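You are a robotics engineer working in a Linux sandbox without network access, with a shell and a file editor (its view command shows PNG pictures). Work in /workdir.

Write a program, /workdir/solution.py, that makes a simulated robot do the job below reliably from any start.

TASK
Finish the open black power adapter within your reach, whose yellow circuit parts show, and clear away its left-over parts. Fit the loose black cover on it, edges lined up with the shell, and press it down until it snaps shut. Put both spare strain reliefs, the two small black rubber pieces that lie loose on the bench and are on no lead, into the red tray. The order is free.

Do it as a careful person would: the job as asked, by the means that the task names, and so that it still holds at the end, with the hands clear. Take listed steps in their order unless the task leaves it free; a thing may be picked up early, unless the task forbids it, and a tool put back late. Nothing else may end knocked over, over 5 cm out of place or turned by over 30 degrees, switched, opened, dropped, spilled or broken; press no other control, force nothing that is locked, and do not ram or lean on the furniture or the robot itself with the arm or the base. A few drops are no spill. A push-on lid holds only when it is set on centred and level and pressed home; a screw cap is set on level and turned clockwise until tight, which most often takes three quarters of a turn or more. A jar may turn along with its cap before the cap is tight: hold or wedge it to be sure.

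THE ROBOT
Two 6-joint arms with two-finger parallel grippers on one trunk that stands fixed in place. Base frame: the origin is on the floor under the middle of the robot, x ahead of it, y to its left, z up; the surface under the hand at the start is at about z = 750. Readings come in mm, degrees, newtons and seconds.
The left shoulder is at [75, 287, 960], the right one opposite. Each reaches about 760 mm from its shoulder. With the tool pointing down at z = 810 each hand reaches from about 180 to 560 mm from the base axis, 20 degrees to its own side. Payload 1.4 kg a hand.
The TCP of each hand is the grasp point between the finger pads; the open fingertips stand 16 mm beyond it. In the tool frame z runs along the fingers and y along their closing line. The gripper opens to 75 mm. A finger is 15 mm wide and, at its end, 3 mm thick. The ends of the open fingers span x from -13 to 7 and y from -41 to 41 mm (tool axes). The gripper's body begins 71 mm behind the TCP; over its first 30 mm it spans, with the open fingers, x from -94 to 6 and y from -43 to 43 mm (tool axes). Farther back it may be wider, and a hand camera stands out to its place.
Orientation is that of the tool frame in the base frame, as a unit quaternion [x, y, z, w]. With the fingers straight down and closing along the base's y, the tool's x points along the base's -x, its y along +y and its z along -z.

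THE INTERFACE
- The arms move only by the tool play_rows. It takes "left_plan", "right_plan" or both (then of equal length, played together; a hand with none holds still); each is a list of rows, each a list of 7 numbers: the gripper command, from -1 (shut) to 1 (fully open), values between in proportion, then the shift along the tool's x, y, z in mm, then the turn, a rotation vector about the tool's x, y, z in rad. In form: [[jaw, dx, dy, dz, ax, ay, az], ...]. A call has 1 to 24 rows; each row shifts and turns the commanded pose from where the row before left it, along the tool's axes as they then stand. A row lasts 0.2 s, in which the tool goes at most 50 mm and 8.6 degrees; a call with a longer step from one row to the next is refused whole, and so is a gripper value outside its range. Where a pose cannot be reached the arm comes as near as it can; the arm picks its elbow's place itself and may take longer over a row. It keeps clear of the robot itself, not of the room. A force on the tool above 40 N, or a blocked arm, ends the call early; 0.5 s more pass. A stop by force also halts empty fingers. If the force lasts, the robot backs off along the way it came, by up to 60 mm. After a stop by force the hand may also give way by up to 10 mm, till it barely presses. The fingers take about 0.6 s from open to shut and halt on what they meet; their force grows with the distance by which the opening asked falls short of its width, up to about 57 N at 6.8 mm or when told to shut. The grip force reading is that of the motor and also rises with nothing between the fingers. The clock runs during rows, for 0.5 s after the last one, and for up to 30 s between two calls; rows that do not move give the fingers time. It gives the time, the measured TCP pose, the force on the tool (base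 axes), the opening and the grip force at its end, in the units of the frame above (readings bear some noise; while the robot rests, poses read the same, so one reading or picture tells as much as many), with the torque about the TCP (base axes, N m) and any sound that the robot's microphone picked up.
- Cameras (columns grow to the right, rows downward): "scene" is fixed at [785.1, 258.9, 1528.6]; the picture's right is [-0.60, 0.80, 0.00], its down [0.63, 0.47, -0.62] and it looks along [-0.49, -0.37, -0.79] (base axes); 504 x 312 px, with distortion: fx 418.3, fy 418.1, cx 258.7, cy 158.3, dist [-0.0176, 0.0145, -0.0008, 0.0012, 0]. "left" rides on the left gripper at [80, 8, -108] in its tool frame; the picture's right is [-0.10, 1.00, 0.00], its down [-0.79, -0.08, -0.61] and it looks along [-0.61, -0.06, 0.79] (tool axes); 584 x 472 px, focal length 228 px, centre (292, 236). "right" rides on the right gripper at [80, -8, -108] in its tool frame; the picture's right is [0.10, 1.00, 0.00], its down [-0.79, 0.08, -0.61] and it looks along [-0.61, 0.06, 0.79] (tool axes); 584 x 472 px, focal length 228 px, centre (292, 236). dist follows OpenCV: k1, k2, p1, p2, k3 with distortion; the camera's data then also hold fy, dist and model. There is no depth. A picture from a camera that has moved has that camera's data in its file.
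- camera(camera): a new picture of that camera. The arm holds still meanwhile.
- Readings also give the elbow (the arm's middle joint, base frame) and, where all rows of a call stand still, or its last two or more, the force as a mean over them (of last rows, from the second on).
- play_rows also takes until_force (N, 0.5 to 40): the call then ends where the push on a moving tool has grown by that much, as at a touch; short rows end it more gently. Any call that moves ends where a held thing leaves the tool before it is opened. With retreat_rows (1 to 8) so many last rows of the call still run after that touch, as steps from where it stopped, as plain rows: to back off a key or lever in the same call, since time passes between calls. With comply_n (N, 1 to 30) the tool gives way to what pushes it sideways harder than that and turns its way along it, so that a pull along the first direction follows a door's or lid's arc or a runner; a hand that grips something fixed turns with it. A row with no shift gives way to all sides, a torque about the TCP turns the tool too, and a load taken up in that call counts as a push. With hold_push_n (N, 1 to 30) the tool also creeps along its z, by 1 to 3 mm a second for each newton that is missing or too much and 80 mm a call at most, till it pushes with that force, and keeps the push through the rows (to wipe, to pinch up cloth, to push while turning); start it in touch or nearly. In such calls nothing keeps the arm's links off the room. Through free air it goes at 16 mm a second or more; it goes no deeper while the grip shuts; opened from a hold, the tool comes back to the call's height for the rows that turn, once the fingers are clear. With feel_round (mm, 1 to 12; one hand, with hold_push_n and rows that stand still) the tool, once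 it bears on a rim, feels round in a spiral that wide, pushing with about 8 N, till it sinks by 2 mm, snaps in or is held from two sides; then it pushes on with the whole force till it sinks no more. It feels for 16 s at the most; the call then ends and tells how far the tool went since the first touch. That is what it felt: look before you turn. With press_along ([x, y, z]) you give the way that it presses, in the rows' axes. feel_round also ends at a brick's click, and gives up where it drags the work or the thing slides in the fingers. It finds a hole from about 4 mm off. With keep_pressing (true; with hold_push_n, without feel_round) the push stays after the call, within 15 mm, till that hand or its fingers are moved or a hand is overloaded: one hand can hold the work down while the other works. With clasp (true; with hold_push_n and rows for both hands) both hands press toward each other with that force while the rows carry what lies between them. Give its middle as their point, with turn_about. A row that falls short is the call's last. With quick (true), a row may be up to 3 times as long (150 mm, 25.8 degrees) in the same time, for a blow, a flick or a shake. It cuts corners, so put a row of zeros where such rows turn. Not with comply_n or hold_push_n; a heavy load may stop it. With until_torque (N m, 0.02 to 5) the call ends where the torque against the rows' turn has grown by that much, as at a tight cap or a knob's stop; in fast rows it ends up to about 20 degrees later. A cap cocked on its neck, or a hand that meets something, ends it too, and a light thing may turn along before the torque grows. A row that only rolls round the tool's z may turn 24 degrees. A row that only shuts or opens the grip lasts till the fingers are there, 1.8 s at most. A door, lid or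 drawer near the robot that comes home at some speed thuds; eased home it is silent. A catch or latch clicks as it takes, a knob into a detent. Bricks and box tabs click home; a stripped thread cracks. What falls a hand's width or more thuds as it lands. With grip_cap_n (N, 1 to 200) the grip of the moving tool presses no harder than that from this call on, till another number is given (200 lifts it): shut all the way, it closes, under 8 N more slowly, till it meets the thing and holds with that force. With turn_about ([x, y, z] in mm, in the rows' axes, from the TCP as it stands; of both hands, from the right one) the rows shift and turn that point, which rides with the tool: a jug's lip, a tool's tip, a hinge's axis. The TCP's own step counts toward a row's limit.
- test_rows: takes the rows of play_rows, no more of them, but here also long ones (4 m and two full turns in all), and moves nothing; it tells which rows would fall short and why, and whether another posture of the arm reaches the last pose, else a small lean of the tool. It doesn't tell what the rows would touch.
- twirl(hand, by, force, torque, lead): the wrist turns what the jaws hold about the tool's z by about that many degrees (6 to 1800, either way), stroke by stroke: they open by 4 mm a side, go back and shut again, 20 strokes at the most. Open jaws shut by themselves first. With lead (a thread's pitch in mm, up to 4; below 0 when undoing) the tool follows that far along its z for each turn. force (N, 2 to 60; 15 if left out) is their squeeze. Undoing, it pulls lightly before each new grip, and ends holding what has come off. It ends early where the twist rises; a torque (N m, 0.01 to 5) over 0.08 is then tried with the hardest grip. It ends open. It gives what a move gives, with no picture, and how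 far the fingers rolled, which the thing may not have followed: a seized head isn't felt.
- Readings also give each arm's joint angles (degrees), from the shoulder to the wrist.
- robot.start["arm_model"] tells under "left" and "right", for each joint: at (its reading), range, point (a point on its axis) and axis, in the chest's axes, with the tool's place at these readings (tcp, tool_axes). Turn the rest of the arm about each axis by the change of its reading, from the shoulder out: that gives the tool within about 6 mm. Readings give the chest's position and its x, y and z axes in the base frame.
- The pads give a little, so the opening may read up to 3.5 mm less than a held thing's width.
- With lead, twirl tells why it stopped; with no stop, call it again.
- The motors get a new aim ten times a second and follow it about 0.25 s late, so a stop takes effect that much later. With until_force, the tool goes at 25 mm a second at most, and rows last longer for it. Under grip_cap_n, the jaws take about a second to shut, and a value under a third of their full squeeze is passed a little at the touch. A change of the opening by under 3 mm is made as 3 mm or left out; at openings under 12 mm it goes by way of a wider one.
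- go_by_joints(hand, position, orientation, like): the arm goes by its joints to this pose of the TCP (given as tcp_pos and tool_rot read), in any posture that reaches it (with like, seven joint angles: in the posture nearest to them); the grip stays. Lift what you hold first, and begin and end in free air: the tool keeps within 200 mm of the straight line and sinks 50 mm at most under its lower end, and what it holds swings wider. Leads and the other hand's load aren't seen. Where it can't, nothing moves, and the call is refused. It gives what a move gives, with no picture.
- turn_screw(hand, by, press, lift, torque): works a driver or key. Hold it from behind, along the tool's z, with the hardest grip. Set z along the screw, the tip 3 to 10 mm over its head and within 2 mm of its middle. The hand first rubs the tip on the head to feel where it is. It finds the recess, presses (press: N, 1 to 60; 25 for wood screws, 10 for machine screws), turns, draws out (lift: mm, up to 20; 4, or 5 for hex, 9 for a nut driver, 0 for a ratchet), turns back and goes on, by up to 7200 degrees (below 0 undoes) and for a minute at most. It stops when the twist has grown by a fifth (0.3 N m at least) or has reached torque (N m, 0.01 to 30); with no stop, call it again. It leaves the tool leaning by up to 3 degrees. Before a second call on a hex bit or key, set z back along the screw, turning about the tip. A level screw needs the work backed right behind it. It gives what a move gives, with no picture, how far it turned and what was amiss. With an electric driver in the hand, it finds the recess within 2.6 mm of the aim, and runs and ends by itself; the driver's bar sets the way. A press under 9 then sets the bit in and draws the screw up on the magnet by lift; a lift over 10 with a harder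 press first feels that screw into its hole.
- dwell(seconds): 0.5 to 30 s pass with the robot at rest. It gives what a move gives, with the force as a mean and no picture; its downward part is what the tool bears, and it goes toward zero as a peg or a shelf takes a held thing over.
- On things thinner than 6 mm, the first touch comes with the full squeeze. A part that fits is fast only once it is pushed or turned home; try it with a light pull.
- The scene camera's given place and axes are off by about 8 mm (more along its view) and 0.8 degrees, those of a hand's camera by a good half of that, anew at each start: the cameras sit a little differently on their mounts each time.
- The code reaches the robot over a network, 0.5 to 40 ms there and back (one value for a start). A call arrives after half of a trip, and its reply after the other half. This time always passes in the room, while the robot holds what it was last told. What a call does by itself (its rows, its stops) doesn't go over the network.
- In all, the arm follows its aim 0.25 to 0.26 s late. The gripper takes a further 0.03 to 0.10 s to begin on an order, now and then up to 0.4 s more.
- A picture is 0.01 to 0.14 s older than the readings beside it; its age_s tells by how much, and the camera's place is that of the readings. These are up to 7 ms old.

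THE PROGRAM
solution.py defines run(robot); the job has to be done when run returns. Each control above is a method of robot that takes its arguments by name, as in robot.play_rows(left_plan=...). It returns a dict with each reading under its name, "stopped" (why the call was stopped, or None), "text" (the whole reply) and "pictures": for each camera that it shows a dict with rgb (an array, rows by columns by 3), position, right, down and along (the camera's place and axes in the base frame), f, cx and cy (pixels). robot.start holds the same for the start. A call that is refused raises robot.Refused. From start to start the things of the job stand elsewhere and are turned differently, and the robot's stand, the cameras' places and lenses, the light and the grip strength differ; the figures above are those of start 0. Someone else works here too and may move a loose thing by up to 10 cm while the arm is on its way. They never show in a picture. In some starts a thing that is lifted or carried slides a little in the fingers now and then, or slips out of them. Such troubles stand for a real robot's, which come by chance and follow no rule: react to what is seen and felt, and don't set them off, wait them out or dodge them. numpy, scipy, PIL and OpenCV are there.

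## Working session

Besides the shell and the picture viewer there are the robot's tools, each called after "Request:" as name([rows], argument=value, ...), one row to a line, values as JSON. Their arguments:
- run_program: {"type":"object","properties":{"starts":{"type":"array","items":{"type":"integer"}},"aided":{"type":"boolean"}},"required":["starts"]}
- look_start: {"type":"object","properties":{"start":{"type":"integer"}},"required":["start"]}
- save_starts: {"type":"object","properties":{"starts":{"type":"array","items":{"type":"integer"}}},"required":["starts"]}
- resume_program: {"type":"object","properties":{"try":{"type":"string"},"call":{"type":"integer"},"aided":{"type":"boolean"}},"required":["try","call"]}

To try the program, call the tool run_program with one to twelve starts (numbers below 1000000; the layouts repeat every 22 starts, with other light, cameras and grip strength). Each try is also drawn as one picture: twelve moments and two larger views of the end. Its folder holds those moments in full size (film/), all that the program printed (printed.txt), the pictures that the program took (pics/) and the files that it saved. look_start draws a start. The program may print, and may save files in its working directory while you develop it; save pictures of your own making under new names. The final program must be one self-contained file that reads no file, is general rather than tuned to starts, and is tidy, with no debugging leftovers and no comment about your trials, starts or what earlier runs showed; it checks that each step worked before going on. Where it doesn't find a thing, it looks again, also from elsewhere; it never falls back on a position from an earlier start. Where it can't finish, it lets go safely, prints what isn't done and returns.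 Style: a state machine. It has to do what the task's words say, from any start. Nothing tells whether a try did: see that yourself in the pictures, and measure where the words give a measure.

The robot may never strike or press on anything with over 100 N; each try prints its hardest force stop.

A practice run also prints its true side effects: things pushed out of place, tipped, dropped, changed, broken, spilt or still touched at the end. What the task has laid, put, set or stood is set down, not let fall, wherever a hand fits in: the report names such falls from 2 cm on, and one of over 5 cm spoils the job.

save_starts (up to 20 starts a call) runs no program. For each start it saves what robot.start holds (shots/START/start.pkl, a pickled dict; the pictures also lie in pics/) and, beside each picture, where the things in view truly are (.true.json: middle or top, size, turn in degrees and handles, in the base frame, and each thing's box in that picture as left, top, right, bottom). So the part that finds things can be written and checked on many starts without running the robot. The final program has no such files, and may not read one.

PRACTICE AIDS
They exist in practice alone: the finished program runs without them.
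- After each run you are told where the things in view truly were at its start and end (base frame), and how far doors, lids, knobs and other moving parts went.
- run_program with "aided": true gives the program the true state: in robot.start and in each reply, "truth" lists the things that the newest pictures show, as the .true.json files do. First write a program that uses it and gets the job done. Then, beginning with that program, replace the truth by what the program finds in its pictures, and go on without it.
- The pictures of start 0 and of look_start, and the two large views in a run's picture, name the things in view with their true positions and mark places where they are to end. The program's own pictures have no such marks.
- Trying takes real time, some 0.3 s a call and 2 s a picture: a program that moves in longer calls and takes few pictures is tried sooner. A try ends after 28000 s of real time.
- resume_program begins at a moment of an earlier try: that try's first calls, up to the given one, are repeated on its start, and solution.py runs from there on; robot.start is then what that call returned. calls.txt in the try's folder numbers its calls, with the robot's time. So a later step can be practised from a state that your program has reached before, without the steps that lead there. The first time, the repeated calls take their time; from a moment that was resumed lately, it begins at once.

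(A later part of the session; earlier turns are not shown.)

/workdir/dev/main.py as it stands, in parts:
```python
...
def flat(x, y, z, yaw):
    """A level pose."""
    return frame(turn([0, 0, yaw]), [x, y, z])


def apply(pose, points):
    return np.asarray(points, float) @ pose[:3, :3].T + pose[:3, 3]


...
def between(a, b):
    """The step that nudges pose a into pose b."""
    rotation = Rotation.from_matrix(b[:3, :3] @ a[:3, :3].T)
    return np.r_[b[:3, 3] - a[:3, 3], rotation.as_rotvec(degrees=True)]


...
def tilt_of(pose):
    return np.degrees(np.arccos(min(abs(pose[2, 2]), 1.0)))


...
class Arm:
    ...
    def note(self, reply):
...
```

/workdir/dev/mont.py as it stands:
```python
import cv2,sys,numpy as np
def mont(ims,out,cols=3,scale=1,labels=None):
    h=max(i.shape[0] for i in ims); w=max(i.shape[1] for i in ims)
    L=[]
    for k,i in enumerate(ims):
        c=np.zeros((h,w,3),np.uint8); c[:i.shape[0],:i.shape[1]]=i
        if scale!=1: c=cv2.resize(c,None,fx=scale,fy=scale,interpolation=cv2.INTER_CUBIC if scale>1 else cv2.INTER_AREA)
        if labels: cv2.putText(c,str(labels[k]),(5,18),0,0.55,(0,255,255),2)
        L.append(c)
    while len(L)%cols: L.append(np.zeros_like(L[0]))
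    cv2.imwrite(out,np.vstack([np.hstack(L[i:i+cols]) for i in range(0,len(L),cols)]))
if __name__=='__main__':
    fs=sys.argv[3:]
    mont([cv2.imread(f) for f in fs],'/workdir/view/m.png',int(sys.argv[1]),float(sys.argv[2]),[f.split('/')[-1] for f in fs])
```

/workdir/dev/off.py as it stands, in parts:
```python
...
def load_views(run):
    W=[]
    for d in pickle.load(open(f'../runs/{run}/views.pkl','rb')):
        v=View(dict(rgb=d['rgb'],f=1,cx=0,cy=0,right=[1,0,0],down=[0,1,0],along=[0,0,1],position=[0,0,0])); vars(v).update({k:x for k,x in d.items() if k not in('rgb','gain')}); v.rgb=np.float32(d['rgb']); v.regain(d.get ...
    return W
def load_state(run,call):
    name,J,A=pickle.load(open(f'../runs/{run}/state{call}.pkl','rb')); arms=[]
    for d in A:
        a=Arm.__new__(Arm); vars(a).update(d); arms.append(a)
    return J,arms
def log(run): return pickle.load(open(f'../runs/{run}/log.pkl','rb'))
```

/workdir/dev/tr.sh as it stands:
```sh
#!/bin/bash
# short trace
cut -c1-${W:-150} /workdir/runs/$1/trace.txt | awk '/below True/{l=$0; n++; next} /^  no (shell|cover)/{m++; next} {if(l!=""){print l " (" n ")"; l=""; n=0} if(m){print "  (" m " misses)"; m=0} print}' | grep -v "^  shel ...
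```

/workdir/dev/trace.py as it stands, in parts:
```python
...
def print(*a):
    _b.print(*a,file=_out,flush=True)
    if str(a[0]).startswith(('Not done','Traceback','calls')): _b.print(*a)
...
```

Request:
run_program(starts=[45,49,50,51,52,54], aided=true)

```text
start 45: the program ran to its end; ended at 653 s after 640 calls; force stops 0; side effects: wire was pushed out of place; picture: runs/058_start45/film.png
truly, at the start (base frame, mm): closed power adapter middle [524.0, -22.0, 772.0], turned -133.0 degrees; spare strain relief middle [417.0, -7.0, 754.0], turned -98.0 degrees; red reject tray middle [634.0, -153.0, 775.0], turned 42.0 degrees; spare strain relief middle [453.0, -84.0, 760.0], turned 22.0 degrees; white rag middle [256.0, -166.0, 762.0], its own corners [[341.0, -146.0, 760.0], [287.0, -172.0, 753.0], [226.0, -262.0, 758.0], [174.0, -76.0, 742.0]], 49% lying open; output lead middle [455.0, 64.0, 756.0]; strain relief middle [471.0, 6.0, 773.0], turned -133.0 degrees; coiled lead middle [506.0, 144.0, 755.0], turned 47.0 degrees; white rag middle [401.0, -399.0, 764.0], its own corners [[482.0, -363.0, 755.0], [422.0, -388.0, 751.0], [301.0, -458.0, 753.0], [400.0, -277.0, 751.0]], 40% lying open; plug lead middle [531.0, 190.0, 752.0]; adapter cover middle [594.0, 43.0, 765.0], turned -135.0 degrees; barrel plug middle [583.0, 224.0, 755.0], turned -135.0 degrees
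truly, at the end (base frame, mm): closed power adapter middle [631.0, 6.0, 772.0], turned -150.0 degrees; spare strain relief middle [621.0, -173.0, 758.0], turned -80.0 degrees; red reject tray middle [642.0, -156.0, 775.0], turned 40.0 degrees; spare strain relief middle [601.0, -163.0, 758.0], turned 109.0 degrees; white rag middle [256.0, -166.0, 762.0], its own corners [[341.0, -146.0, 760.0], [287.0, -172.0, 753.0], [226.0, -262.0, 758.0], [174.0, -76.0, 742.0]], 49% lying open; white rag middle [401.0, -399.0, 764.0], its own corners [[482.0, -363.0, 755.0], [422.0, -388.0, 751.0], [301.0, -458.0, 753.0], [400.0, -277.0, 751.0]], 40% lying open; desk fan middle [484.0, 613.0, 879.0], turned 130.0 degrees; desk fan vanes middle [523.0, 646.0, 932.0], turned to -0.0 degrees (shut 0.0, open 180.0)
truly, parts that move: desk fan vanes turns from 0 (shut) to 180 (open) degrees: -0 at the start, -0 to -0 on the way, -0 at the end; desk fan speed dial turns from 0 (shut) to 120 (open) degrees: 0 at the start, 0 to 0 on the way, 0 at the end
Not done: the adapter's cover is not snapped shut.
calls 641 pictures 83

start 49: the program ran to its end; ended at 1868 s after 1844 calls; force stops 0; side effects: none; picture: runs/058_start49/film.png
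truly, at the start (base frame, mm): closed power adapter middle [489.0, 14.0, 772.0], turned -133.0 degrees; spare strain relief middle [335.0, 89.0, 754.0], turned 6.0 degrees; red reject tray middle [539.0, -195.0, 775.0], turned -143.0 degrees; spare strain relief middle [477.0, -96.0, 760.0], turned -51.0 degrees; white rag middle [220.0, -131.0, 762.0], its own corners [[306.0, -111.0, 760.0], [252.0, -137.0, 753.0], [191.0, -226.0, 758.0], [138.0, -41.0, 742.0]], 49% lying open; output lead middle [420.0, 99.0, 756.0]; strain relief middle [435.0, 41.0, 773.0], turned -133.0 degrees; coiled lead middle [471.0, 180.0, 755.0], turned 47.0 degrees; plug lead middle [496.0, 226.0, 752.0]; white rag middle [366.0, -364.0, 764.0], its own corners [[446.0, -328.0, 755.0], [387.0, -353.0, 751.0], [265.0, -423.0, 753.0], [365.0, -242.0, 751.0]], 40% lying open; adapter cover middle [559.0, 78.0, 765.0], turned -135.0 degrees; barrel plug middle [547.0, 260.0, 755.0], turned -135.0 degrees
truly, at the end (base frame, mm): closed power adapter middle [510.0, 19.0, 772.0], turned -140.0 degrees; spare strain relief middle [335.0, 89.0, 754.0], turned 6.0 degrees; red reject tray middle [540.0, -199.0, 775.0], turned -142.0 degrees; spare strain relief middle [513.0, -219.0, 758.0], turned -79.0 degrees; white rag middle [366.0, -364.0, 764.0], its own corners [[446.0, -328.0, 755.0], [387.0, -353.0, 751.0], [265.0, -423.0, 753.0], [365.0, -242.0, 751.0]], 40% lying open; white rag middle [220.0, -131.0, 762.0], its own corners [[306.0, -111.0, 760.0], [252.0, -137.0, 753.0], [191.0, -226.0, 758.0], [138.0, -41.0, 742.0]], 49% lying open; adapter cover middle [510.0, 19.0, 785.0], turned -140.0 degrees; strain relief middle [460.0, 53.0, 774.0], turned -135.0 degrees; plug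 lead middle [496.0, 226.0, 752.0]; coiled lead middle [471.0, 180.0, 755.0], turned 47.0 degrees; barrel plug middle [547.0, 260.0, 755.0], turned -135.0 degrees; output lead middle [429.0, 102.0, 756.0]
truly, parts that move: desk fan vanes turns from 0 (shut) to 180 (open) degrees: -0 at the start, -0 to -0 on the way, -0 at the end; desk fan speed dial turns from 0 (shut) to 120 (open) degrees: 0 at the start, 0 to 0 on the way, 0 at the end
Not done: 1 of the 2 spare strain reliefs lie in the tray.
calls 1845 pictures 398

start 50: the program ran to its end; ended at 1332 s after 1627 calls; force stops 0; side effects: none; picture: runs/058_start50/film.png
truly, at the start (base frame, mm): closed power adapter middle [489.0, 84.0, 772.0], turned -133.0 degrees; spare strain relief middle [359.0, 197.0, 754.0], turned 35.0 degrees; red reject tray middle [586.0, -67.0, 775.0], turned -144.0 degrees; spare strain relief middle [452.0, -46.0, 760.0], turned -60.0 degrees; white rag middle [220.0, -60.0, 762.0], its own corners [[306.0, -40.0, 760.0], [252.0, -66.0, 753.0], [191.0, -156.0, 758.0], [138.0, 30.0, 742.0]], 49% lying open; output lead middle [419.0, 170.0, 756.0]; strain relief middle [435.0, 112.0, 773.0], turned -133.0 degrees; white rag middle [366.0, -293.0, 764.0], its own corners [[446.0, -257.0, 755.0], [387.0, -282.0, 751.0], [265.0, -352.0, 753.0], [365.0, -171.0, 751.0]], 40% lying open; coiled lead middle [471.0, 250.0, 755.0], turned 47.0 degrees; plug lead middle [496.0, 296.0, 752.0]; adapter cover middle [559.0, 149.0, 765.0], turned -135.0 degrees; barrel plug middle [547.0, 330.0, 755.0], turned -135.0 degrees
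truly, at the end (base frame, mm): closed power adapter middle [485.0, 73.0, 772.0], turned -128.0 degrees; spare strain relief middle [553.0, -82.0, 758.0], turned 29.0 degrees; red reject tray middle [596.0, -64.0, 775.0], turned -144.0 degrees; spare strain relief middle [579.0, -80.0, 758.0], turned -64.0 degrees; white rag middle [366.0, -293.0, 764.0], its own corners [[446.0, -257.0, 755.0], [387.0, -282.0, 751.0], [265.0, -352.0, 753.0], [365.0, -171.0, 751.0]], 40% lying open; white rag middle [220.0, -60.0, 762.0], its own corners [[306.0, -40.0, 760.0], [252.0, -66.0, 753.0], [191.0, -156.0, 758.0], [138.0, 30.0, 742.0]], 49% lying open; plug lead middle [496.0, 296.0, 752.0]; coiled lead middle [471.0, 250.0, 755.0], turned 48.0 degrees; desk fan middle [449.0, 719.0, 879.0], turned 130.0 degrees; blue parts bin middle [502.0, -502.0, 1285.0], turned -135.0 degrees; barrel plug middle [547.0, 330.0, 755.0], turned -139.0 degrees; output lead middle [424.0, 163.0, 758.0]; adapter cover middle [483.0, 74.0, 789.0], turned -127.0 degrees; output wire middle [445.0, 89.0, 776.0]; strain relief middle [430.0, 97.0, 774.0], turned -134.0 degrees
truly, parts that move: desk fan vanes turns from 0 (shut) to 180 (open) degrees: -0 at the start, -0 to -0 on the way, -0 at the end
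Not done: the adapter's cover is not snapped shut.
calls 1628 pictures 139

start 51: the program ran to its end; ended at 328 s after 321 calls; force stops 0; side effects: none; picture: runs/058_start51/film.png
truly, at the start (base frame, mm): closed power adapter middle [489.0, -57.0, 772.0], turned -133.0 degrees; spare strain relief middle [384.0, 80.0, 754.0], turned 86.0 degrees; red reject tray middle [589.0, -187.0, 775.0], turned -133.0 degrees; spare strain relief middle [387.0, -232.0, 760.0], turned 160.0 degrees; white rag middle [220.0, -202.0, 762.0], its own corners [[306.0, -182.0, 760.0], [252.0, -208.0, 753.0], [191.0, -297.0, 758.0], [138.0, -111.0, 742.0]], 49% lying open; output lead middle [420.0, 28.0, 756.0]; strain relief middle [435.0, -29.0, 773.0], turned -133.0 degrees; white rag middle [366.0, -435.0, 764.0], its own corners [[446.0, -399.0, 755.0], [387.0, -423.0, 751.0], [265.0, -493.0, 753.0], [365.0, -313.0, 751.0]], 40% lying open; coiled lead middle [471.0, 109.0, 755.0], turned 47.0 degrees; plug lead middle [496.0, 155.0, 752.0]; adapter cover middle [559.0, 7.0, 765.0], turned -135.0 degrees; barrel plug middle [547.0, 189.0, 755.0], turned -135.0 degrees
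truly, at the end (base frame, mm): closed power adapter middle [491.0, -59.0, 772.0], turned -133.0 degrees; spare strain relief middle [575.0, -209.0, 758.0], turned 108.0 degrees; red reject tray middle [589.0, -188.0, 775.0], turned -133.0 degrees; spare strain relief middle [542.0, -204.0, 758.0], turned 102.0 degrees; white rag middle [220.0, -202.0, 762.0], its own corners [[306.0, -182.0, 760.0], [252.0, -208.0, 753.0], [191.0, -297.0, 758.0], [138.0, -111.0, 742.0]], 49% lying open; white rag middle [366.0, -435.0, 764.0], its own corners [[446.0, -399.0, 755.0], [387.0, -423.0, 751.0], [265.0, -493.0, 753.0], [365.0, -313.0, 751.0]], 40% lying open; desk fan vanes middle [488.0, 611.0, 932.0], turned to -0.0 degrees (shut 0.0, open 180.0); desk fan middle [449.0, 578.0, 879.0], turned 130.0 degrees; adapter cover middle [490.0, -59.0, 785.0], turned -133.0 degrees; strain relief middle [437.0, -30.0, 773.0], turned -133.0 degrees; desk fan cord middle [260.0, 665.0, 727.0]; output lead middle [421.0, 28.0, 756.0]
truly, parts that move: desk fan vanes turns from 0 (shut) to 180 (open) degrees: -0 at the start, -0 to -0 on the way, -0 at the end; desk fan speed dial turns from 0 (shut) to 120 (open) degrees: 0 at the start, 0 to 0 on the way, 0 at the end
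calls 322 pictures 40

start 52: the program ran to its end; ended at 371 s after 339 calls; force stops 0; side effects: none; picture: runs/058_start52/film.png
truly, at the start (base frame, mm): closed power adapter middle [453.0, 49.0, 772.0], turned -133.0 degrees; spare strain relief middle [225.0, 23.0, 754.0], turned -84.0 degrees; red reject tray middle [568.0, -69.0, 775.0], turned -135.0 degrees; spare strain relief middle [347.0, -119.0, 760.0], turned 10.0 degrees; white rag middle [185.0, -96.0, 762.0], its own corners [[270.0, -76.0, 760.0], [216.0, -102.0, 753.0], [156.0, -191.0, 758.0], [103.0, -5.0, 742.0]], 49% lying open; white rag middle [330.0, -329.0, 764.0], its own corners [[411.0, -293.0, 755.0], [351.0, -317.0, 751.0], [230.0, -387.0, 753.0], [329.0, -207.0, 751.0]], 40% lying open; strain relief middle [400.0, 77.0, 773.0], turned -133.0 degrees; desk fan vanes middle [452.0, 717.0, 932.0], turned to -0.0 degrees (shut 0.0, open 180.0); desk fan middle [413.0, 684.0, 879.0], turned 130.0 degrees; output lead middle [384.0, 134.0, 756.0]; plug lead middle [460.0, 261.0, 752.0]; adapter cover middle [523.0, 113.0, 765.0], turned -135.0 degrees; barrel plug middle [512.0, 295.0, 755.0], turned -135.0 degrees; coiled lead middle [436.0, 215.0, 755.0], turned 47.0 degrees; desk fan cord middle [224.0, 771.0, 727.0]; aluminium profile middle [672.0, -205.0, 770.0], turned -133.0 degrees
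truly, at the end (base frame, mm): closed power adapter middle [453.0, 49.0, 772.0], turned -133.0 degrees; spare strain relief middle [516.0, -93.0, 758.0], turned -66.0 degrees; red reject tray middle [568.0, -69.0, 775.0], turned -135.0 degrees; spare strain relief middle [550.0, -92.0, 758.0], turned -67.0 degrees; white rag middle [330.0, -329.0, 764.0], its own corners [[411.0, -293.0, 755.0], [351.0, -317.0, 751.0], [230.0, -387.0, 753.0], [329.0, -207.0, 751.0]], 40% lying open; white rag middle [185.0, -96.0, 762.0], its own corners [[270.0, -76.0, 760.0], [216.0, -102.0, 753.0], [156.0, -191.0, 758.0], [103.0, -5.0, 742.0]], 49% lying open; desk fan middle [413.0, 684.0, 879.0], turned 130.0 degrees; plug lead middle [460.0, 261.0, 752.0]; adapter cover middle [453.0, 49.0, 784.0], turned -133.0 degrees; coiled lead middle [436.0, 215.0, 755.0], turned 47.0 degrees; barrel plug middle [512.0, 295.0, 755.0], turned -135.0 degrees; strain relief middle [400.0, 76.0, 773.0], turned -133.0 degrees; output lead middle [384.0, 134.0, 756.0]; aluminium profile middle [672.0, -205.0, 770.0], turned -133.0 degrees
truly, parts that move: desk fan vanes turns from 0 (shut) to 180 (open) degrees: -0 at the start, -0 to -0 on the way, -0 at the end; desk fan speed dial turns from 0 (shut) to 120 (open) degrees: 0 at the start, 0 to 0 on the way, 0 at the end
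calls 340 pictures 44

start 54: the program ran to its end; ended at 429 s after 440 calls; force stops 0; side effects: none; picture: runs/058_start54/film.png
truly, at the start (base frame, mm): closed power adapter middle [489.0, 14.0, 772.0], turned -133.0 degrees; spare strain relief middle [382.0, 109.0, 754.0], turned 171.0 degrees; red reject tray middle [535.0, -168.0, 775.0], turned -134.0 degrees; spare strain relief middle [409.0, -117.0, 760.0], turned -37.0 degrees; white rag middle [220.0, -131.0, 762.0], its own corners [[306.0, -111.0, 760.0], [252.0, -137.0, 753.0], [191.0, -226.0, 758.0], [138.0, -41.0, 742.0]], 49% lying open; strain relief middle [435.0, 41.0, 773.0], turned -133.0 degrees; output lead middle [420.0, 99.0, 756.0]; white rag middle [366.0, -364.0, 764.0], its own corners [[446.0, -328.0, 755.0], [387.0, -353.0, 751.0], [265.0, -423.0, 753.0], [365.0, -242.0, 751.0]], 40% lying open; coiled lead middle [471.0, 180.0, 755.0], turned 47.0 degrees; plug lead middle [496.0, 226.0, 752.0]; adapter cover middle [559.0, 78.0, 765.0], turned -135.0 degrees; barrel plug middle [547.0, 260.0, 755.0], turned -135.0 degrees
truly, at the end (base frame, mm): closed power adapter middle [488.0, 13.0, 772.0], turned -132.0 degrees; spare strain relief middle [502.0, -202.0, 758.0], turned 105.0 degrees; red reject tray middle [535.0, -168.0, 775.0], turned -134.0 degrees; spare strain relief middle [538.0, -169.0, 758.0], turned -72.0 degrees; white rag middle [366.0, -364.0, 764.0], its own corners [[446.0, -328.0, 755.0], [387.0, -353.0, 751.0], [265.0, -423.0, 753.0], [365.0, -242.0, 751.0]], 40% lying open; white rag middle [220.0, -131.0, 762.0], its own corners [[306.0, -111.0, 760.0], [252.0, -137.0, 753.0], [191.0, -226.0, 758.0], [138.0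, -41.0, 742.0]], 49% lying open; adapter cover middle [488.0, 13.0, 784.0], turned -132.0 degrees; strain relief middle [435.0, 40.0, 773.0], turned -133.0 degrees; plug lead middle [496.0, 226.0, 752.0]; coiled lead middle [471.0, 180.0, 755.0], turned 47.0 degrees; barrel plug middle [547.0, 260.0, 755.0], turned -135.0 degrees; output lead middle [420.0, 98.0, 756.0]
truly, parts that move: desk fan vanes turns from 0 (shut) to 180 (open) degrees: -0 at the start, -0 to -0 on the way, -0 at the end; desk fan speed dial turns from 0 (shut) to 120 (open) degrees: 0 at the start, 0 to 0 on the way, 0 at the end
calls 441 pictures 51
```

```bash
cd /workdir; echo --- 45; W=140 dev/tr.sh 058_start45 75; echo --- 51; W=140 dev/tr.sh 058_start51 22
```

```text
--- 45
== find_adapter #4
  (2 misses)
== tuck_wire #11
== grip_cover #66
  grip 57.5
== line_up_cover #89
  #105 below True rel [ 1.5  0.3 38.5  0.  -0.4  0.1] shell (-16.3 -54.2 756.0 y2.0) (2)
== seat_cover #105
  #140 below True rel [ 1.2 -0.2 25.6  0.1 -0.4 -0. ] shell (-16.1 -53.7 756.0 y2.0) (2)
== check_cover #142
  #143 on shell [ 0.   0.  18.3 -0.3 -1.7 -0. ] truth [ 2.1  0.6 20.5] yaw 0 tilt 2 | adapter [524.0, -22.0] -133 0
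== square_cover #143
  grip 57.8
  #169 on shell [ 0.   0.  18.9 -1.1 -1.5 -0. ] truth [ 2.8 -0.1 20.5] yaw 1 tilt 2 | adapter [524.0, -21.0] -133 0
== press_cover #169
  feel True tip z 795.6
== check_cover #205
  #206 on shell [ 0.   0.  18.1  0.2 -0.4  0. ] truth [ 7.1  1.2 18.5] yaw -1 tilt 0 | adapter [525.0, -22.0] -133 0
== square_cover #206
  grip 57.8
  #235 on shell [ 0.   0.  19.  -0.9 -0.1 -0. ] truth [ 7.1  1.2 18.5] yaw -1 tilt 1 | adapter [524.0, -22.0] -133 0
== press_cover #235
  feel True tip z 795.1
   #272 play_rows: stopped in row 5 (left hand): the arm was blocked (hand on something outside); the commanded pose is now the measured one
== check_cover #275
  #276 on shell [ 0.   0.  18.   0.5 -0.4  0. ] truth [ 7.1  1.2 18.5] yaw -1 tilt 0 | adapter [530.0, -26.0] -133 0
== square_cover #276
  creep failed [18.7  7.   4.6  0.6 -4.3  0.6] F-2.1
  #284 on shell [ 0.   0.  19.  -1.1  0.5  0. ] truth [ 7.1  1.2 18.5] yaw -1 tilt 1 | adapter [530.0, -26.0] -133 0
== press_cover #284
  creep failed [15.2  4.   4.2  0.6 -4.5 -0. ] F-1.8
  feel True tip z 794.6
   #299 play_rows: stopped in row 5 (left hand): the arm was blocked (hand on something outside); the commanded pose is now the measured one
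== check_cover #302
  #303 on shell [ 0.   0.  18.   1.1 -0.9  0. ] truth [ 7.7 -1.1 17.5] yaw 0 tilt 0 | adapter [532.0, -29.0] -132 0
== grip_cover #303
  #308 on shell [-0.   0.  18.   0.6 -0.5  0. ] truth [ 7.7 -1.1 17.5] yaw 0 tilt 0 | adapter [532.0, -29.0] -132 0
  #310 on shell [ 0.  -0.  18.5  0.2 -1.9  0. ] truth [ 7.7 -1.1 17.5] yaw 0 tilt 0 | adapter [532.0, -29.0] -132 0
  #312 on shell [ 0.   0.  18.7  0.4 -1.6  0. ] truth [ 7.7 -1.1 17.5] yaw 0 tilt 0 | adapter [532.0, -29.0] -132 0
  creep failed [18.9  7.3  8.8  0.7 -4.6  0.1] F-1.2
  grip 57.5
== lay_cover_aside #318
  feel True tip z 769.1
== find_adapter #324
  (1 misses)
  #328 on shell None truth [ 7.1  0.  17.5] yaw 1 tilt 0 | adapter [601.0, 33.0] -135 0
  (1 misses)
  #330 on shell None truth [ 7.1  0.  17.5] yaw 1 tilt 0 | adapter [601.0, 33.0] -135 0
  (1 misses)
  #332 on shell None truth [ 7.1  0.  17.5] yaw 1 tilt 0 | adapter [601.0, 33.0] -135 0
  #332 on shell [ -1.2  -0.3  12.   -0.6 -14.    0. ] truth [ 7.1  0.  17.5] yaw 1 tilt 0 | adapter [601.0, 33.0] -135 0
== check_cover #332
  #333 on shell [  1.2  -1.1  10.7  -0.6 -14.9  -0.5] truth [ 7.1  0.  17.5] yaw 1 tilt 0 | adapter [601.0, 33.0] -135 0
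== grip_cover #333
  #337 on shell [ 1.4 -3.4 17.9  0.1 -2.5 -0. ] truth [ 7.1  0.  17.5] yaw 1 tilt 0 | adapter [601.0, 33.0] -135 0
  #339 on shell [ 0.   0.  18.3 -0.  -1.6 -0. ] truth [ 7.1  0.  17.5] yaw 1 tilt 0 | adapter [601.0, 33.0] -135 0
  #341 on shell [ 0.   0.  18.5  0.  -1.1  0. ] truth [ 7.1  0.  17.5] yaw 1 tilt 0 | adapter [601.0, 33.0] -135 0
  creep failed [18.3  5.6 14.1  0.8 -5.1 -0.2] F-0.3
  grip 58.1
== lay_cover_aside #347
  feel True tip z 761.8
== find_adapter #354
  (1 misses)
  #358 on shell [ 5.3  2.1 15.8 -2.1 -3.8  0.3] truth [ 7.1 -0.1 17.5] yaw 0 tilt 0 | adapter [600.0, 32.0] -134 0
== check_cover #358
  #359 on shell [ 4.6  1.9 16.5 -2.3 -3.6  0.1] truth [ 7.1 -0.1 17.5] yaw 0 tilt 0 | adapter [600.0, 32.0] -134 0
== grip_cover #359
  #363 on shell [ 1.3  1.  18.1 -0.2 -2.8  0.4] truth [ 7.1 -0.1 17.5] yaw 0 tilt 0 | adapter [600.0, 32.0] -134 0
  #365 on shell [-0.   0.  18.5 -0.1 -1.4 -0. ] truth [ 7.1 -0.1 17.5] yaw 0 tilt 0 | adapter [600.0, 32.0] -134 0
  #367 on shell [ 0.   0.  18.6 -0.2 -1.6 -0. ] truth [ 7.1 -0.1 17.5] yaw 0 tilt 0 | adapter [600.0, 32.0] -134 0
  creep failed [16.3  7.2 15.6  1.2 -4.7 -0.2] F-1.9
  grip 57.8
== lay_cover_aside #373
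  feel True tip z 762.2
   #380 play_rows: left hand out of reach, approached as far as the arm can: row 1 (row 1: the arm can't take that pose from this posture; s
--- 51
== find_adapter #4
  (2 misses)
== tuck_wire #11
== grip_cover #42
  grip 57.6
== line_up_cover #64
  #91 below True rel [ 1.2  0.2 38.   0.1 -0.1 -0.1] shell (-17.4 -88.7 756.9 y2.0) (3)
== seat_cover #91
  #138 below True rel [ 1.3 -0.6 26.4 -0.1 -0.3  0. ] shell (-17.8 -86.2 756.9 y2.0) (4)
== check_cover #140
  #141 on shell [ 0.2 -1.4 20.4  6.3 -2.5 -0.1] truth [ 0.7 -0.7 22.5] yaw 0 tilt 7 | adapter [488.0, -57.0] -133 0
== square_cover #141
  grip 57.8
  #164 on shell [ 0.   0.  18.5  0.2 -0.3  0. ] truth [-0.   0.  19.5] yaw 0 tilt 0 | adapter [488.0, -57.0] -133 0
== press_cover #164
   #184 play_rows: heard: snap
  feel True tip z 795.6
== check_cover #194
  #195 on shell [ 0.   0.  18.4  0.2 -0.   0. ] truth [-0.7 -0.7 19.5] yaw 0 tilt 0 | adapter [491.0, -59.0] -133 0
== check_tray #198
  tray (145.4 -108.5 750.0 y-87.9) has []
== find_relief #202
```

```bash
cd /workdir/dev; cat > t64.py <<'E'
from off import *
run=sys.argv[1]; c0=int(sys.argv[2]); c1=int(sys.argv[3]); L=log(run); J,A=load_state(run,c0); arm=A[0]; sh=J['shell']
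W={v.call:v for v in load_views(run)}
for i in range(c0+1,c1+1):
    n,k,r=L[i]
    if n=='camera':
        if i in W: arm.error=between(arm.read_pose,W[i].tool)
        print(i,'cam',[(t['name'][:7],t['centre']) for t in r['truth'] if 'adapter' in t['name']]); continue
    arm.note(r)
    if i>=int(sys.argv[4]): print(i,'tip',apply(inv(sh)@arm.pose,[6,0,16]),'lean %.1f bend %d'%(tilt_of(arm.pose),arm.joints[2]),'F',arm.force,'w',arm.opening,r.get('heard',''),r['stopped'] or '')
E
python3 t64.py 058_start51 164 195 176; grep -c . ../runs/058_start49/trace.txt; cd ..;  W=140 dev/tr.sh 058_start49 64
```

```text
176 tip [-2.  -1.  44.2] lean 33.3 bend 72 F [-3.   0.6 -0.7] w 0.0  
177 tip [-1.8  1.4 44.4] lean 33.3 bend 71 F [-4.9 -0.3 -0.3] w 0.0  
178 tip [-0.3  0.5 46.1] lean 33.6 bend 71 F [-1.6 -0.1  0.2] w 0.0  
179 tip [-0.3  0.8 46.2] lean 33.6 bend 71 F [-4.3 -0.8 -0.3] w 0.0  
180 tip [ 0.6  0.4 45.9] lean 33.7 bend 71 F [-12.3  -1.3   0.4] w 0.0  
181 tip [ 0.2 -0.2 42.9] lean 33.3 bend 71 F [-6.4 -0.1  0.6] w 0.0  
182 tip [ 1.6 -0.  43.1] lean 33.6 bend 71 F [-1.9  0.1  1.2] w 0.0  
183 tip [ 1.7  0.4 39.5] lean 33.4 bend 70 F [-3.2 -0.8  0.9] w 0.0  
184 tip [ 2.1  0.1 38.6] lean 33.4 bend 70 F [-6.2 -1.2  1. ] w 0.0 snap 
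185 tip [ 2.6 -0.4 38.2] lean 33.5 bend 70 F [-3.4 -0.7  2.6] w 0.0  
186 tip [ 2.7  0.9 38.1] lean 33.5 bend 70 F [-1.8 -0.1  3.6] w 0.0  
187 tip [ 3.4 -0.1 37.8] lean 33.6 bend 70 F [-7.6 -0.1  4. ] w 0.0  
188 tip [ 4.3  0.3 37.3] lean 33.8 bend 70 F [-10.8  -0.8   4.9] w 0.0  
189 tip [ 4.2  0.4 37.2] lean 33.8 bend 70 F [-6.6 -0.3  6. ] w 0.0  
190 tip [ 5.7  1.1 38.7] lean 34.2 bend 70 F [-2.8 -0.4  2.1] w 0.0  
191 tip [ 4.5  0.7 36.6] lean 33.9 bend 70 F [-2.1 -0.1  9.1] w 0.0  
192 tip [ 5.5  1.  38.9] lean 34.3 bend 71 F [ 2.3  0.1 -0.8] w 0.0  
193 tip [ 6.   0.8 75.1] lean 34.4 bend 67 F [ 9.5  1.8 -1.5] w 0.0  
194 tip [ 5.8  0.7 74.6] lean 34.3 bend 67 F [-0.2 -0.5  0. ] w 75.0  
195 cam [('closed ', [491.0, -59.0, 772.0]), ('adapter', [490.0, -59.0, 785.0])]
288
== find_adapter #4
== tuck_wire #11
  (1 misses)
== find_adapter #69
  (1 misses)
== tuck_wire #75
== tuck_wire #116
  (1 misses)
== find_adapter #149
  (1 misses)
== tuck_wire #155
  (1 misses)
== find_adapter #177
  (1 misses)
== tuck_wire #183
  (1 misses)
== find_adapter #208
  (1 misses)
== tuck_wire #214
  (1 misses)
== find_adapter #243
  (1 misses)
== tuck_wire #249
== tuck_wire #286
  creep failed [-1.3 -0.5 -3.5 -0.2  1.  -0.1] F3.5
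  creep failed [-0.7  0.3 -5.5 -0.2  0.7  0. ] F2.1
  creep failed [-1.1 -0.6 -5.2 -0.2  0.9 -0. ] F2.0
== tuck_wire #421
  (1 misses)
== find_adapter #446
  (1 misses)
== tuck_wire #452
== tuck_wire #483
  creep failed [ 0.5 -0.1 -3.4  0.1  0.3 -0.2] F1.4
  creep failed [  1.8   0.7 -10.1   0.1   0.1  -0.3] F-1.9
  creep failed [-1.5 -0.5 -5.3 -0.1  0.8 -0.1] F1.4
== grip_cover #595
  creep failed [ 2.6  1.  -0.5  0.   0.3 -0.1] F4.6
  grip 57.4
== line_up_cover #645
  #684 below True rel [ 2.1  0.3 38.  -0.1 -0.3  0.2] shell (-10.3 4.6 759.4 y-3.4) (4)
== seat_cover #684
  #719 below True rel [ 1.8 -0.8 25.3  0.3 -0.5  0. ] shell (-10.8 4.7 759.4 y-3.4) (5)
== check_cover #721
  #722 on shell [ 2.9 -1.5 20.  -0.8  4.  -0.1] truth [ 2.8  0.1 20.5] yaw -1 tilt 2 | adapter [503.0, 18.0] -138 0
== square_cover #722
  grip 58.0
  #749 on shell [ 3.5 -0.8 19.1 -0.6  4.1 -0.2] truth [ 2.9 -1.3 20.5] yaw -1 tilt 2 | adapter [503.0, 18.0] -138 0
== press_cover #749
  feel True tip z 798.4
== check_cover #781
  #782 on shell [-0.   0.  18.6 -1.  -1.9 -0. ] truth [ 5.  -0.4 19.5] yaw -1 tilt 2 | adapter [503.0, 18.0] -138 0
== square_cover #782
  grip 58.0
  #808 on shell [ 4.4 -1.5 19.  -0.1  4.4  0.9] truth [ 5.6  0.4 19.5] yaw 0 tilt 2 | adapter [501.0, 17.0] -139 0
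== press_cover #808
  feel True tip z 798.3
== check_cover #836
  #837 on shell [ 0.   0.  16.7 -0.2  2.1  0. ] truth [ 6.4 -0.3 17.5] yaw 0 tilt 0 | adapter [501.0, 17.0] -139 0
== square_cover #837
  grip 57.7
  #871 on shell [ 0.   0.  16.9  0.   2.2 -0. ] truth [ 5.6  0.3 17.5] yaw -1 tilt 0 | adapter [502.0, 17.0] -138 0
== press_cover #871
  feel True tip z 796.1
```

```bash
cd /workdir; sed -n 1,24p runs/058_start49/trace.txt | cut -c1-130;  W=140 dev/tr.sh 058_start49 400 | awk '/press_cover #871/{f=1} f' | head -24; echo --- 50; sed -n 3,12p runs/058_start50/trace.txt | cut -c1-130; W=140 dev/tr.sh 058_start50 50
```

```text
== find_adapter #4
  mount True [-1.6 -4.1 -0.1]
== tuck_wire #11
  shell (-15.7 -11.2 756.0 y1.8) tip [-47.2 -30.8  43.8] wire 0.69 [[-33, -25, 19], [-39, -28, 22]]
  shell (-15.6 -10.5 756.0 y1.7) tip [-47.3 -31.4  26.5] wire 0.68 [[-33, -25, 19], [-39, -28, 22]]
  shell (-15.8 -9.0 756.0 y1.8) tip [-46.1 -32.   22.7] wire 0.83 [[-33, -25, 19], [-39, -28, 22]]
  shell (-15.3 -8.7 756.0 y1.5) tip [-43.  -31.2  20.2] wire 0.85 [[-33, -25, 19], [-39, -28, 22]]
  no shell #69
== find_adapter #69
  no cover #73
== tuck_wire #75
  shell (-15.0 -4.5 756.0 y-1.8) tip [-47.5 -31.   45.3] wire 0.75 [[-34, -25, 19], [-40, -28, 21]]
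  shell (-14.3 -5.7 756.0 y-2.4) tip [-47.4 -30.3  20.8] wire 0.70 [[-34, -25, 19], [-40, -28, 21]]
  shell (-13.9 -5.2 756.0 y-2.7) tip [-44.4 -31.5  19.4] wire 0.90 [[-33, -24, 19], [-40, -27, 21]]
  shell (-13.9 -4.0 756.0 y-2.4) tip [-43.4 -31.9  19.2] wire 0.88 [[-33, -24, 19], [-40, -27, 21]]
  shell (-12.8 1.6 756.0 y-4.7) tip [-43.8 -39.7  41.7] wire 0.87 [[-33, -24, 19], [-40, -28, 21]]
== tuck_wire #116
  shell (-12.1 1.8 756.0 y-5.4) tip [-46.4 -32.2  39.9] wire 0.77 [[-33, -24, 19], [-40, -28, 21]]
  shell (-11.9 1.7 756.0 y-5.5) tip [-44.6 -30.9  24.7] wire 0.84 [[-33, -24, 19], [-40, -28, 21]]
  no shell #149
== find_adapter #149
  no cover #153
== tuck_wire #155
  shell (-12.1 -0.3 756.0 y-5.6) tip [-49.8 -30.6  42.8] wire 0.74 [[-34, -24, 19], [-41, -27, 21]]
== press_cover #871
  feel True tip z 796.1
== check_cover #912
  #913 on shell [-0.   0.  17.  -0.4  2.2  0. ] truth [ 5.6  0.3 17.5] yaw -1 tilt 0 | adapter [502.0, 17.0] -138 0
== grip_cover #913
  #918 on shell [ 0.   0.  16.8  0.1  2.2 -0. ] truth [ 5.6  0.3 17.5] yaw -1 tilt 0 | adapter [502.0, 17.0] -138 0
  #920 on shell [ 0.  -0.  15.3 -0.2  1.4  0. ] truth [ 5.6  0.3 17.5] yaw -1 tilt 0 | adapter [502.0, 17.0] -138 0
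  grip 57.4
== lay_cover_aside #948
  feel True tip z 761.3
== find_adapter #984
== tuck_wire #988
== grip_cover #1028
  grip 57.4
== line_up_cover #1045
  #1094 below True rel [ 1.2  0.2 38.3  0.1 -0.2  0. ] shell (-8.0 10.3 759.8 y-4.1) (3)
== seat_cover #1094
  #1120 below True rel [ 1.3  0.4 26.8 -0.  -0.2  0. ] shell (-8.2 10.0 759.8 y-4.1) (1)
== check_cover #1122
  #1123 on shell [ 0.6  0.6 20.9 -5.8 -0.6 -0.4] truth [ 1.3  1.5 21.5] yaw 0 tilt 6 | adapter [509.0, 20.0] -139 0
== square_cover #1123
  grip 58.5
  #1153 on shell [ 0.6 -1.2 19.2 -0.3  3.2 -0.3] truth [ 0.  -0.  20.5] yaw 0 tilt 2 | adapter [510.0, 20.0] -140 0
== press_cover #1153
--- 50
  mount True [ 6.4  1.8 -6. ]
== tuck_wire #11
  shell (-16.7 107.5 756.0 y2.1) tip [-44.  -33.9  40.9] wire 1.30 [[-33, -24, 19], [-40, -28, 22]]
  shell (-16.4 106.5 756.0 y2.1) tip [-44.5 -30.4  25. ] wire 1.09 [[-33, -24, 19], [-40, -28, 22]]
  shell (-16.4 105.1 756.0 y2.0) tip [-42.9 -29.4  21.7] wire 1.06 [[-33, -24, 19], [-40, -28, 22]]
  shell (-16.4 104.8 756.0 y2.1) tip [-43.9 -30.1  21.5] wire 1.22 [[-33, -24, 19], [-40, -28, 22]]
  shell (-16.6 104.5 756.0 y2.1) tip [-45.4 -30.6  39.3] wire 0.17 [[-32, -14, 9], [-48, -16, 17]]
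== grip_cover #52
  grip 57.4
== line_up_cover #71
== find_adapter #4
  (1 misses)
== tuck_wire #11
== grip_cover #52
  grip 57.4
== line_up_cover #71
  #80 below True rel [ 1.   0.2 40.6  0.4 -0.2 -0. ] shell (-17.1 104.3 757.0 y2.1) (2)
== seat_cover #80
  #102 below True rel [ 1.2 -0.2 26.   0.2  0.1  0. ] shell (-17.2 104.7 757.0 y2.1) (1)
== check_cover #104
  #105 on shell [ 0.6  0.4 22.5 -5.8 -3.7 -0.3] truth [-0.7  0.7 23.5] yaw 0 tilt 7 | adapter [489.0, 84.0] -133 0
== square_cover #105
  grip 58.3
  #124 on shell [ 0.5 -0.9 21.4  6.8 -1.7 -0.4] truth [ 0.6 -2.1 22.5] yaw 0 tilt 7 | adapter [489.0, 85.0] -133 0
== grip_cover #124
  #129 on shell [ 0.3  1.2 21.7  6.8 -2.2 -0.2] truth [ 0.6 -2.1 22.5] yaw 0 tilt 7 | adapter [489.0, 85.0] -133 0
  #131 on shell [ 1.7  1.1 21.5  7.7 -0.9 -0.4] truth [ 0.6 -2.1 22.5] yaw 0 tilt 7 | adapter [489.0, 85.0] -133 0
  grip 57.3
== lay_cover_aside #138
  feel True tip z 763.0
== find_adapter #175
== tuck_wire #179
== grip_cover #209
  grip 57.4
== line_up_cover #230
  #249 below True rel [ 1.3  0.1 38.8  0.4 -0.4  0.2] shell (-17.0 104.7 757.0 y2.2) (2)
== seat_cover #249
  #294 below True rel [ 1.5 -0.5 25.9 -0.  -0.  -0. ] shell (-17.1 106.4 757.0 y2.2) (4)
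== check_cover #296
  #297 on shell [ 0.2 -1.9 21.9  0.  -3.1  0.1] truth [-0.   0.  23.5] yaw 0 tilt 1 | adapter [489.0, 84.0] -133 0
== square_cover #297
  grip 57.9
  #313 on shell [ 0.6  0.3 21.8 -6.7 -5.2 -0.8] truth [ 0.7  0.7 23.5] yaw 0 tilt 7 | adapter [489.0, 85.0] -133 0
== grip_cover #313
  #318 on shell [ 0.3  2.7 22.2 -5.9 -4.9 -0.5] truth [ 0.7  0.7 23.5] yaw 0 tilt 7 | adapter [489.0, 85.0] -133 0
  #320 on shell [ 1.   2.3 21.9 -6.3 -4.1 -0.6] truth [ 0.7  0.7 23.5] yaw 0 tilt 7 | adapter [489.0, 85.0] -133 0
  grip 58.5
== lay_cover_aside #330
  feel True tip z 763.0
== find_adapter #369
== tuck_wire #373
== grip_cover #401
  grip 57.4
== line_up_cover #421
  #457 below True rel [ 2.1 -0.5 38.6  0.  -0.5 -0.1] shell (-13.3 99.5 756.9 y9.8) (3)
== seat_cover #457
  creep failed [ 1.5  2.4 -8.8  0.4 -0.4 -0. ] F-3.5
  #473 below True rel [-1.2 -0.4 33.5 -0.4  0.6  0.2] shell (-13.4 97.8 756.9 y9.8) (1)
== line_up_cover #473
  #481 below True rel [ 0.7  0.3 38.4 -0.   0.2 -0.1] shell (-13.2 97.4 756.9 y9.8) (2)
```

```bash
cd /workdir/dev; cat t50.py; cat t51.py; python3 t50.py 058_start50:105 058_start50:124 058_start50:297 058_start50:313 054_start50:132 058_start45:169; python3 - <<'E'
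from off import *
for run,cs in (('058_start50',(52,80,102,105,209,249,294,297,313)),('054_start50',(37,75,129,132)),('058_start51',(42,91,138,141))):
    L=log(run)
    for c in cs:
        T=L[c][2].get('truth',[]); a=[u for u in T if u['name']=='closed power adapter']
        if not a: continue
        A=inv(flat(*a[0]['centre'][:2],756,a[0]['yaw']+90))
        print(run,c,[(t['name'],np.int32(apply(A,t.get('corners',[t['centre']])).round()).tolist(),t.get('tilt')) for t in T if t['name'] in('output wire','strain relief')])
E
```

```text
from off import *
ims=[];lab=[]
for a in sys.argv[1:]:
    run,c=a.split(':'); v=[v for v in load_views(run) if v.call==int(c)][0]
    im,sl=zoom(v,apply(v.shell,box((-60,0),(-36,36),(0,45))),4,2.2,2); ims.append(im[sl]); lab.append(a)
mont(ims,'../view/m.png',3,0.7,lab)
from off import *
for run in sys.argv[1:]:
    L=log(run); last=None; print(run)
    for i,(n,k,r) in enumerate(L):
        T={t['name']:t for t in r.get('truth',[])}; a=T.get('closed power adapter'); w=T.get('output wire')
        if n=='camera' and a and w:
            c=apply(inv(flat(*a['centre'][:2],756,a['yaw']+90)),w['corners'])
            if last is None or abs(c-last).max()>2.5: print('  ',i,np.int32(c.round()).tolist()); last=c
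print(w)
058_start50 52 [('output wire', [[-32, -14, 9], [-35, -8, 22], [-48, -16, 17], [-48, -16, 17]], None), ('strain relief', [[-59, -16, 17]], 0)]
058_start50 80 [('output wire', [[-32, -14, 9], [-35, -8, 22], [-48, -16, 17], [-48, -16, 17]], None), ('strain relief', [[-59, -16, 17]], 0)]
058_start50 102 [('strain relief', [[-59, -16, 17]], 0)]
058_start50 105 [('strain relief', [[-59, -16, 17]], 0)]
058_start50 209 [('output wire', [[-32, -14, 9], [-35, -8, 22], [-49, -17, 17], [-49, -17, 17]], None), ('strain relief', [[-59, -16, 17]], 0)]
058_start50 249 [('output wire', [[-32, -14, 9], [-35, -8, 22], [-49, -17, 17], [-49, -17, 17]], None), ('strain relief', [[-59, -16, 17]], 0)]
058_start50 294 [('strain relief', [[-59, -16, 17]], 0)]
058_start50 297 [('strain relief', [[-59, -16, 17]], 0)]
058_start50 313 [('strain relief', [[-57, -16, 17]], 0)]
054_start50 37 [('output wire', [[-32, -14, 9], [-35, -8, 22], [-48, -16, 17], [-48, -16, 17]], None), ('strain relief', [[-59, -16, 17]], 0)]
054_start50 75 [('output wire', [[-32, -14, 9], [-35, -8, 22], [-48, -16, 17], [-48, -16, 17]], None), ('strain relief', [[-59, -16, 17]], 0)]
054_start50 129 [('strain relief', [[-59, -16, 17]], 0)]
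054_start50 132 [('strain relief', [[-59, -16, 17]], 0)]
058_start51 42 [('output wire', [[-32, -14, 9], [-34, -9, 22], [-48, -16, 17], [-48, -16, 17]], None), ('strain relief', [[-59, -16, 17]], 0)]
058_start51 91 [('output wire', [[-32, -14, 9], [-34, -9, 22], [-48, -16, 17], [-48, -16, 17]], None), ('strain relief', [[-59, -16, 17]], 0)]
058_start51 138 [('strain relief', [[-58, -16, 17]], 0)]
058_start51 141 [('strain relief', [[-58, -16, 17]], 0)]
```

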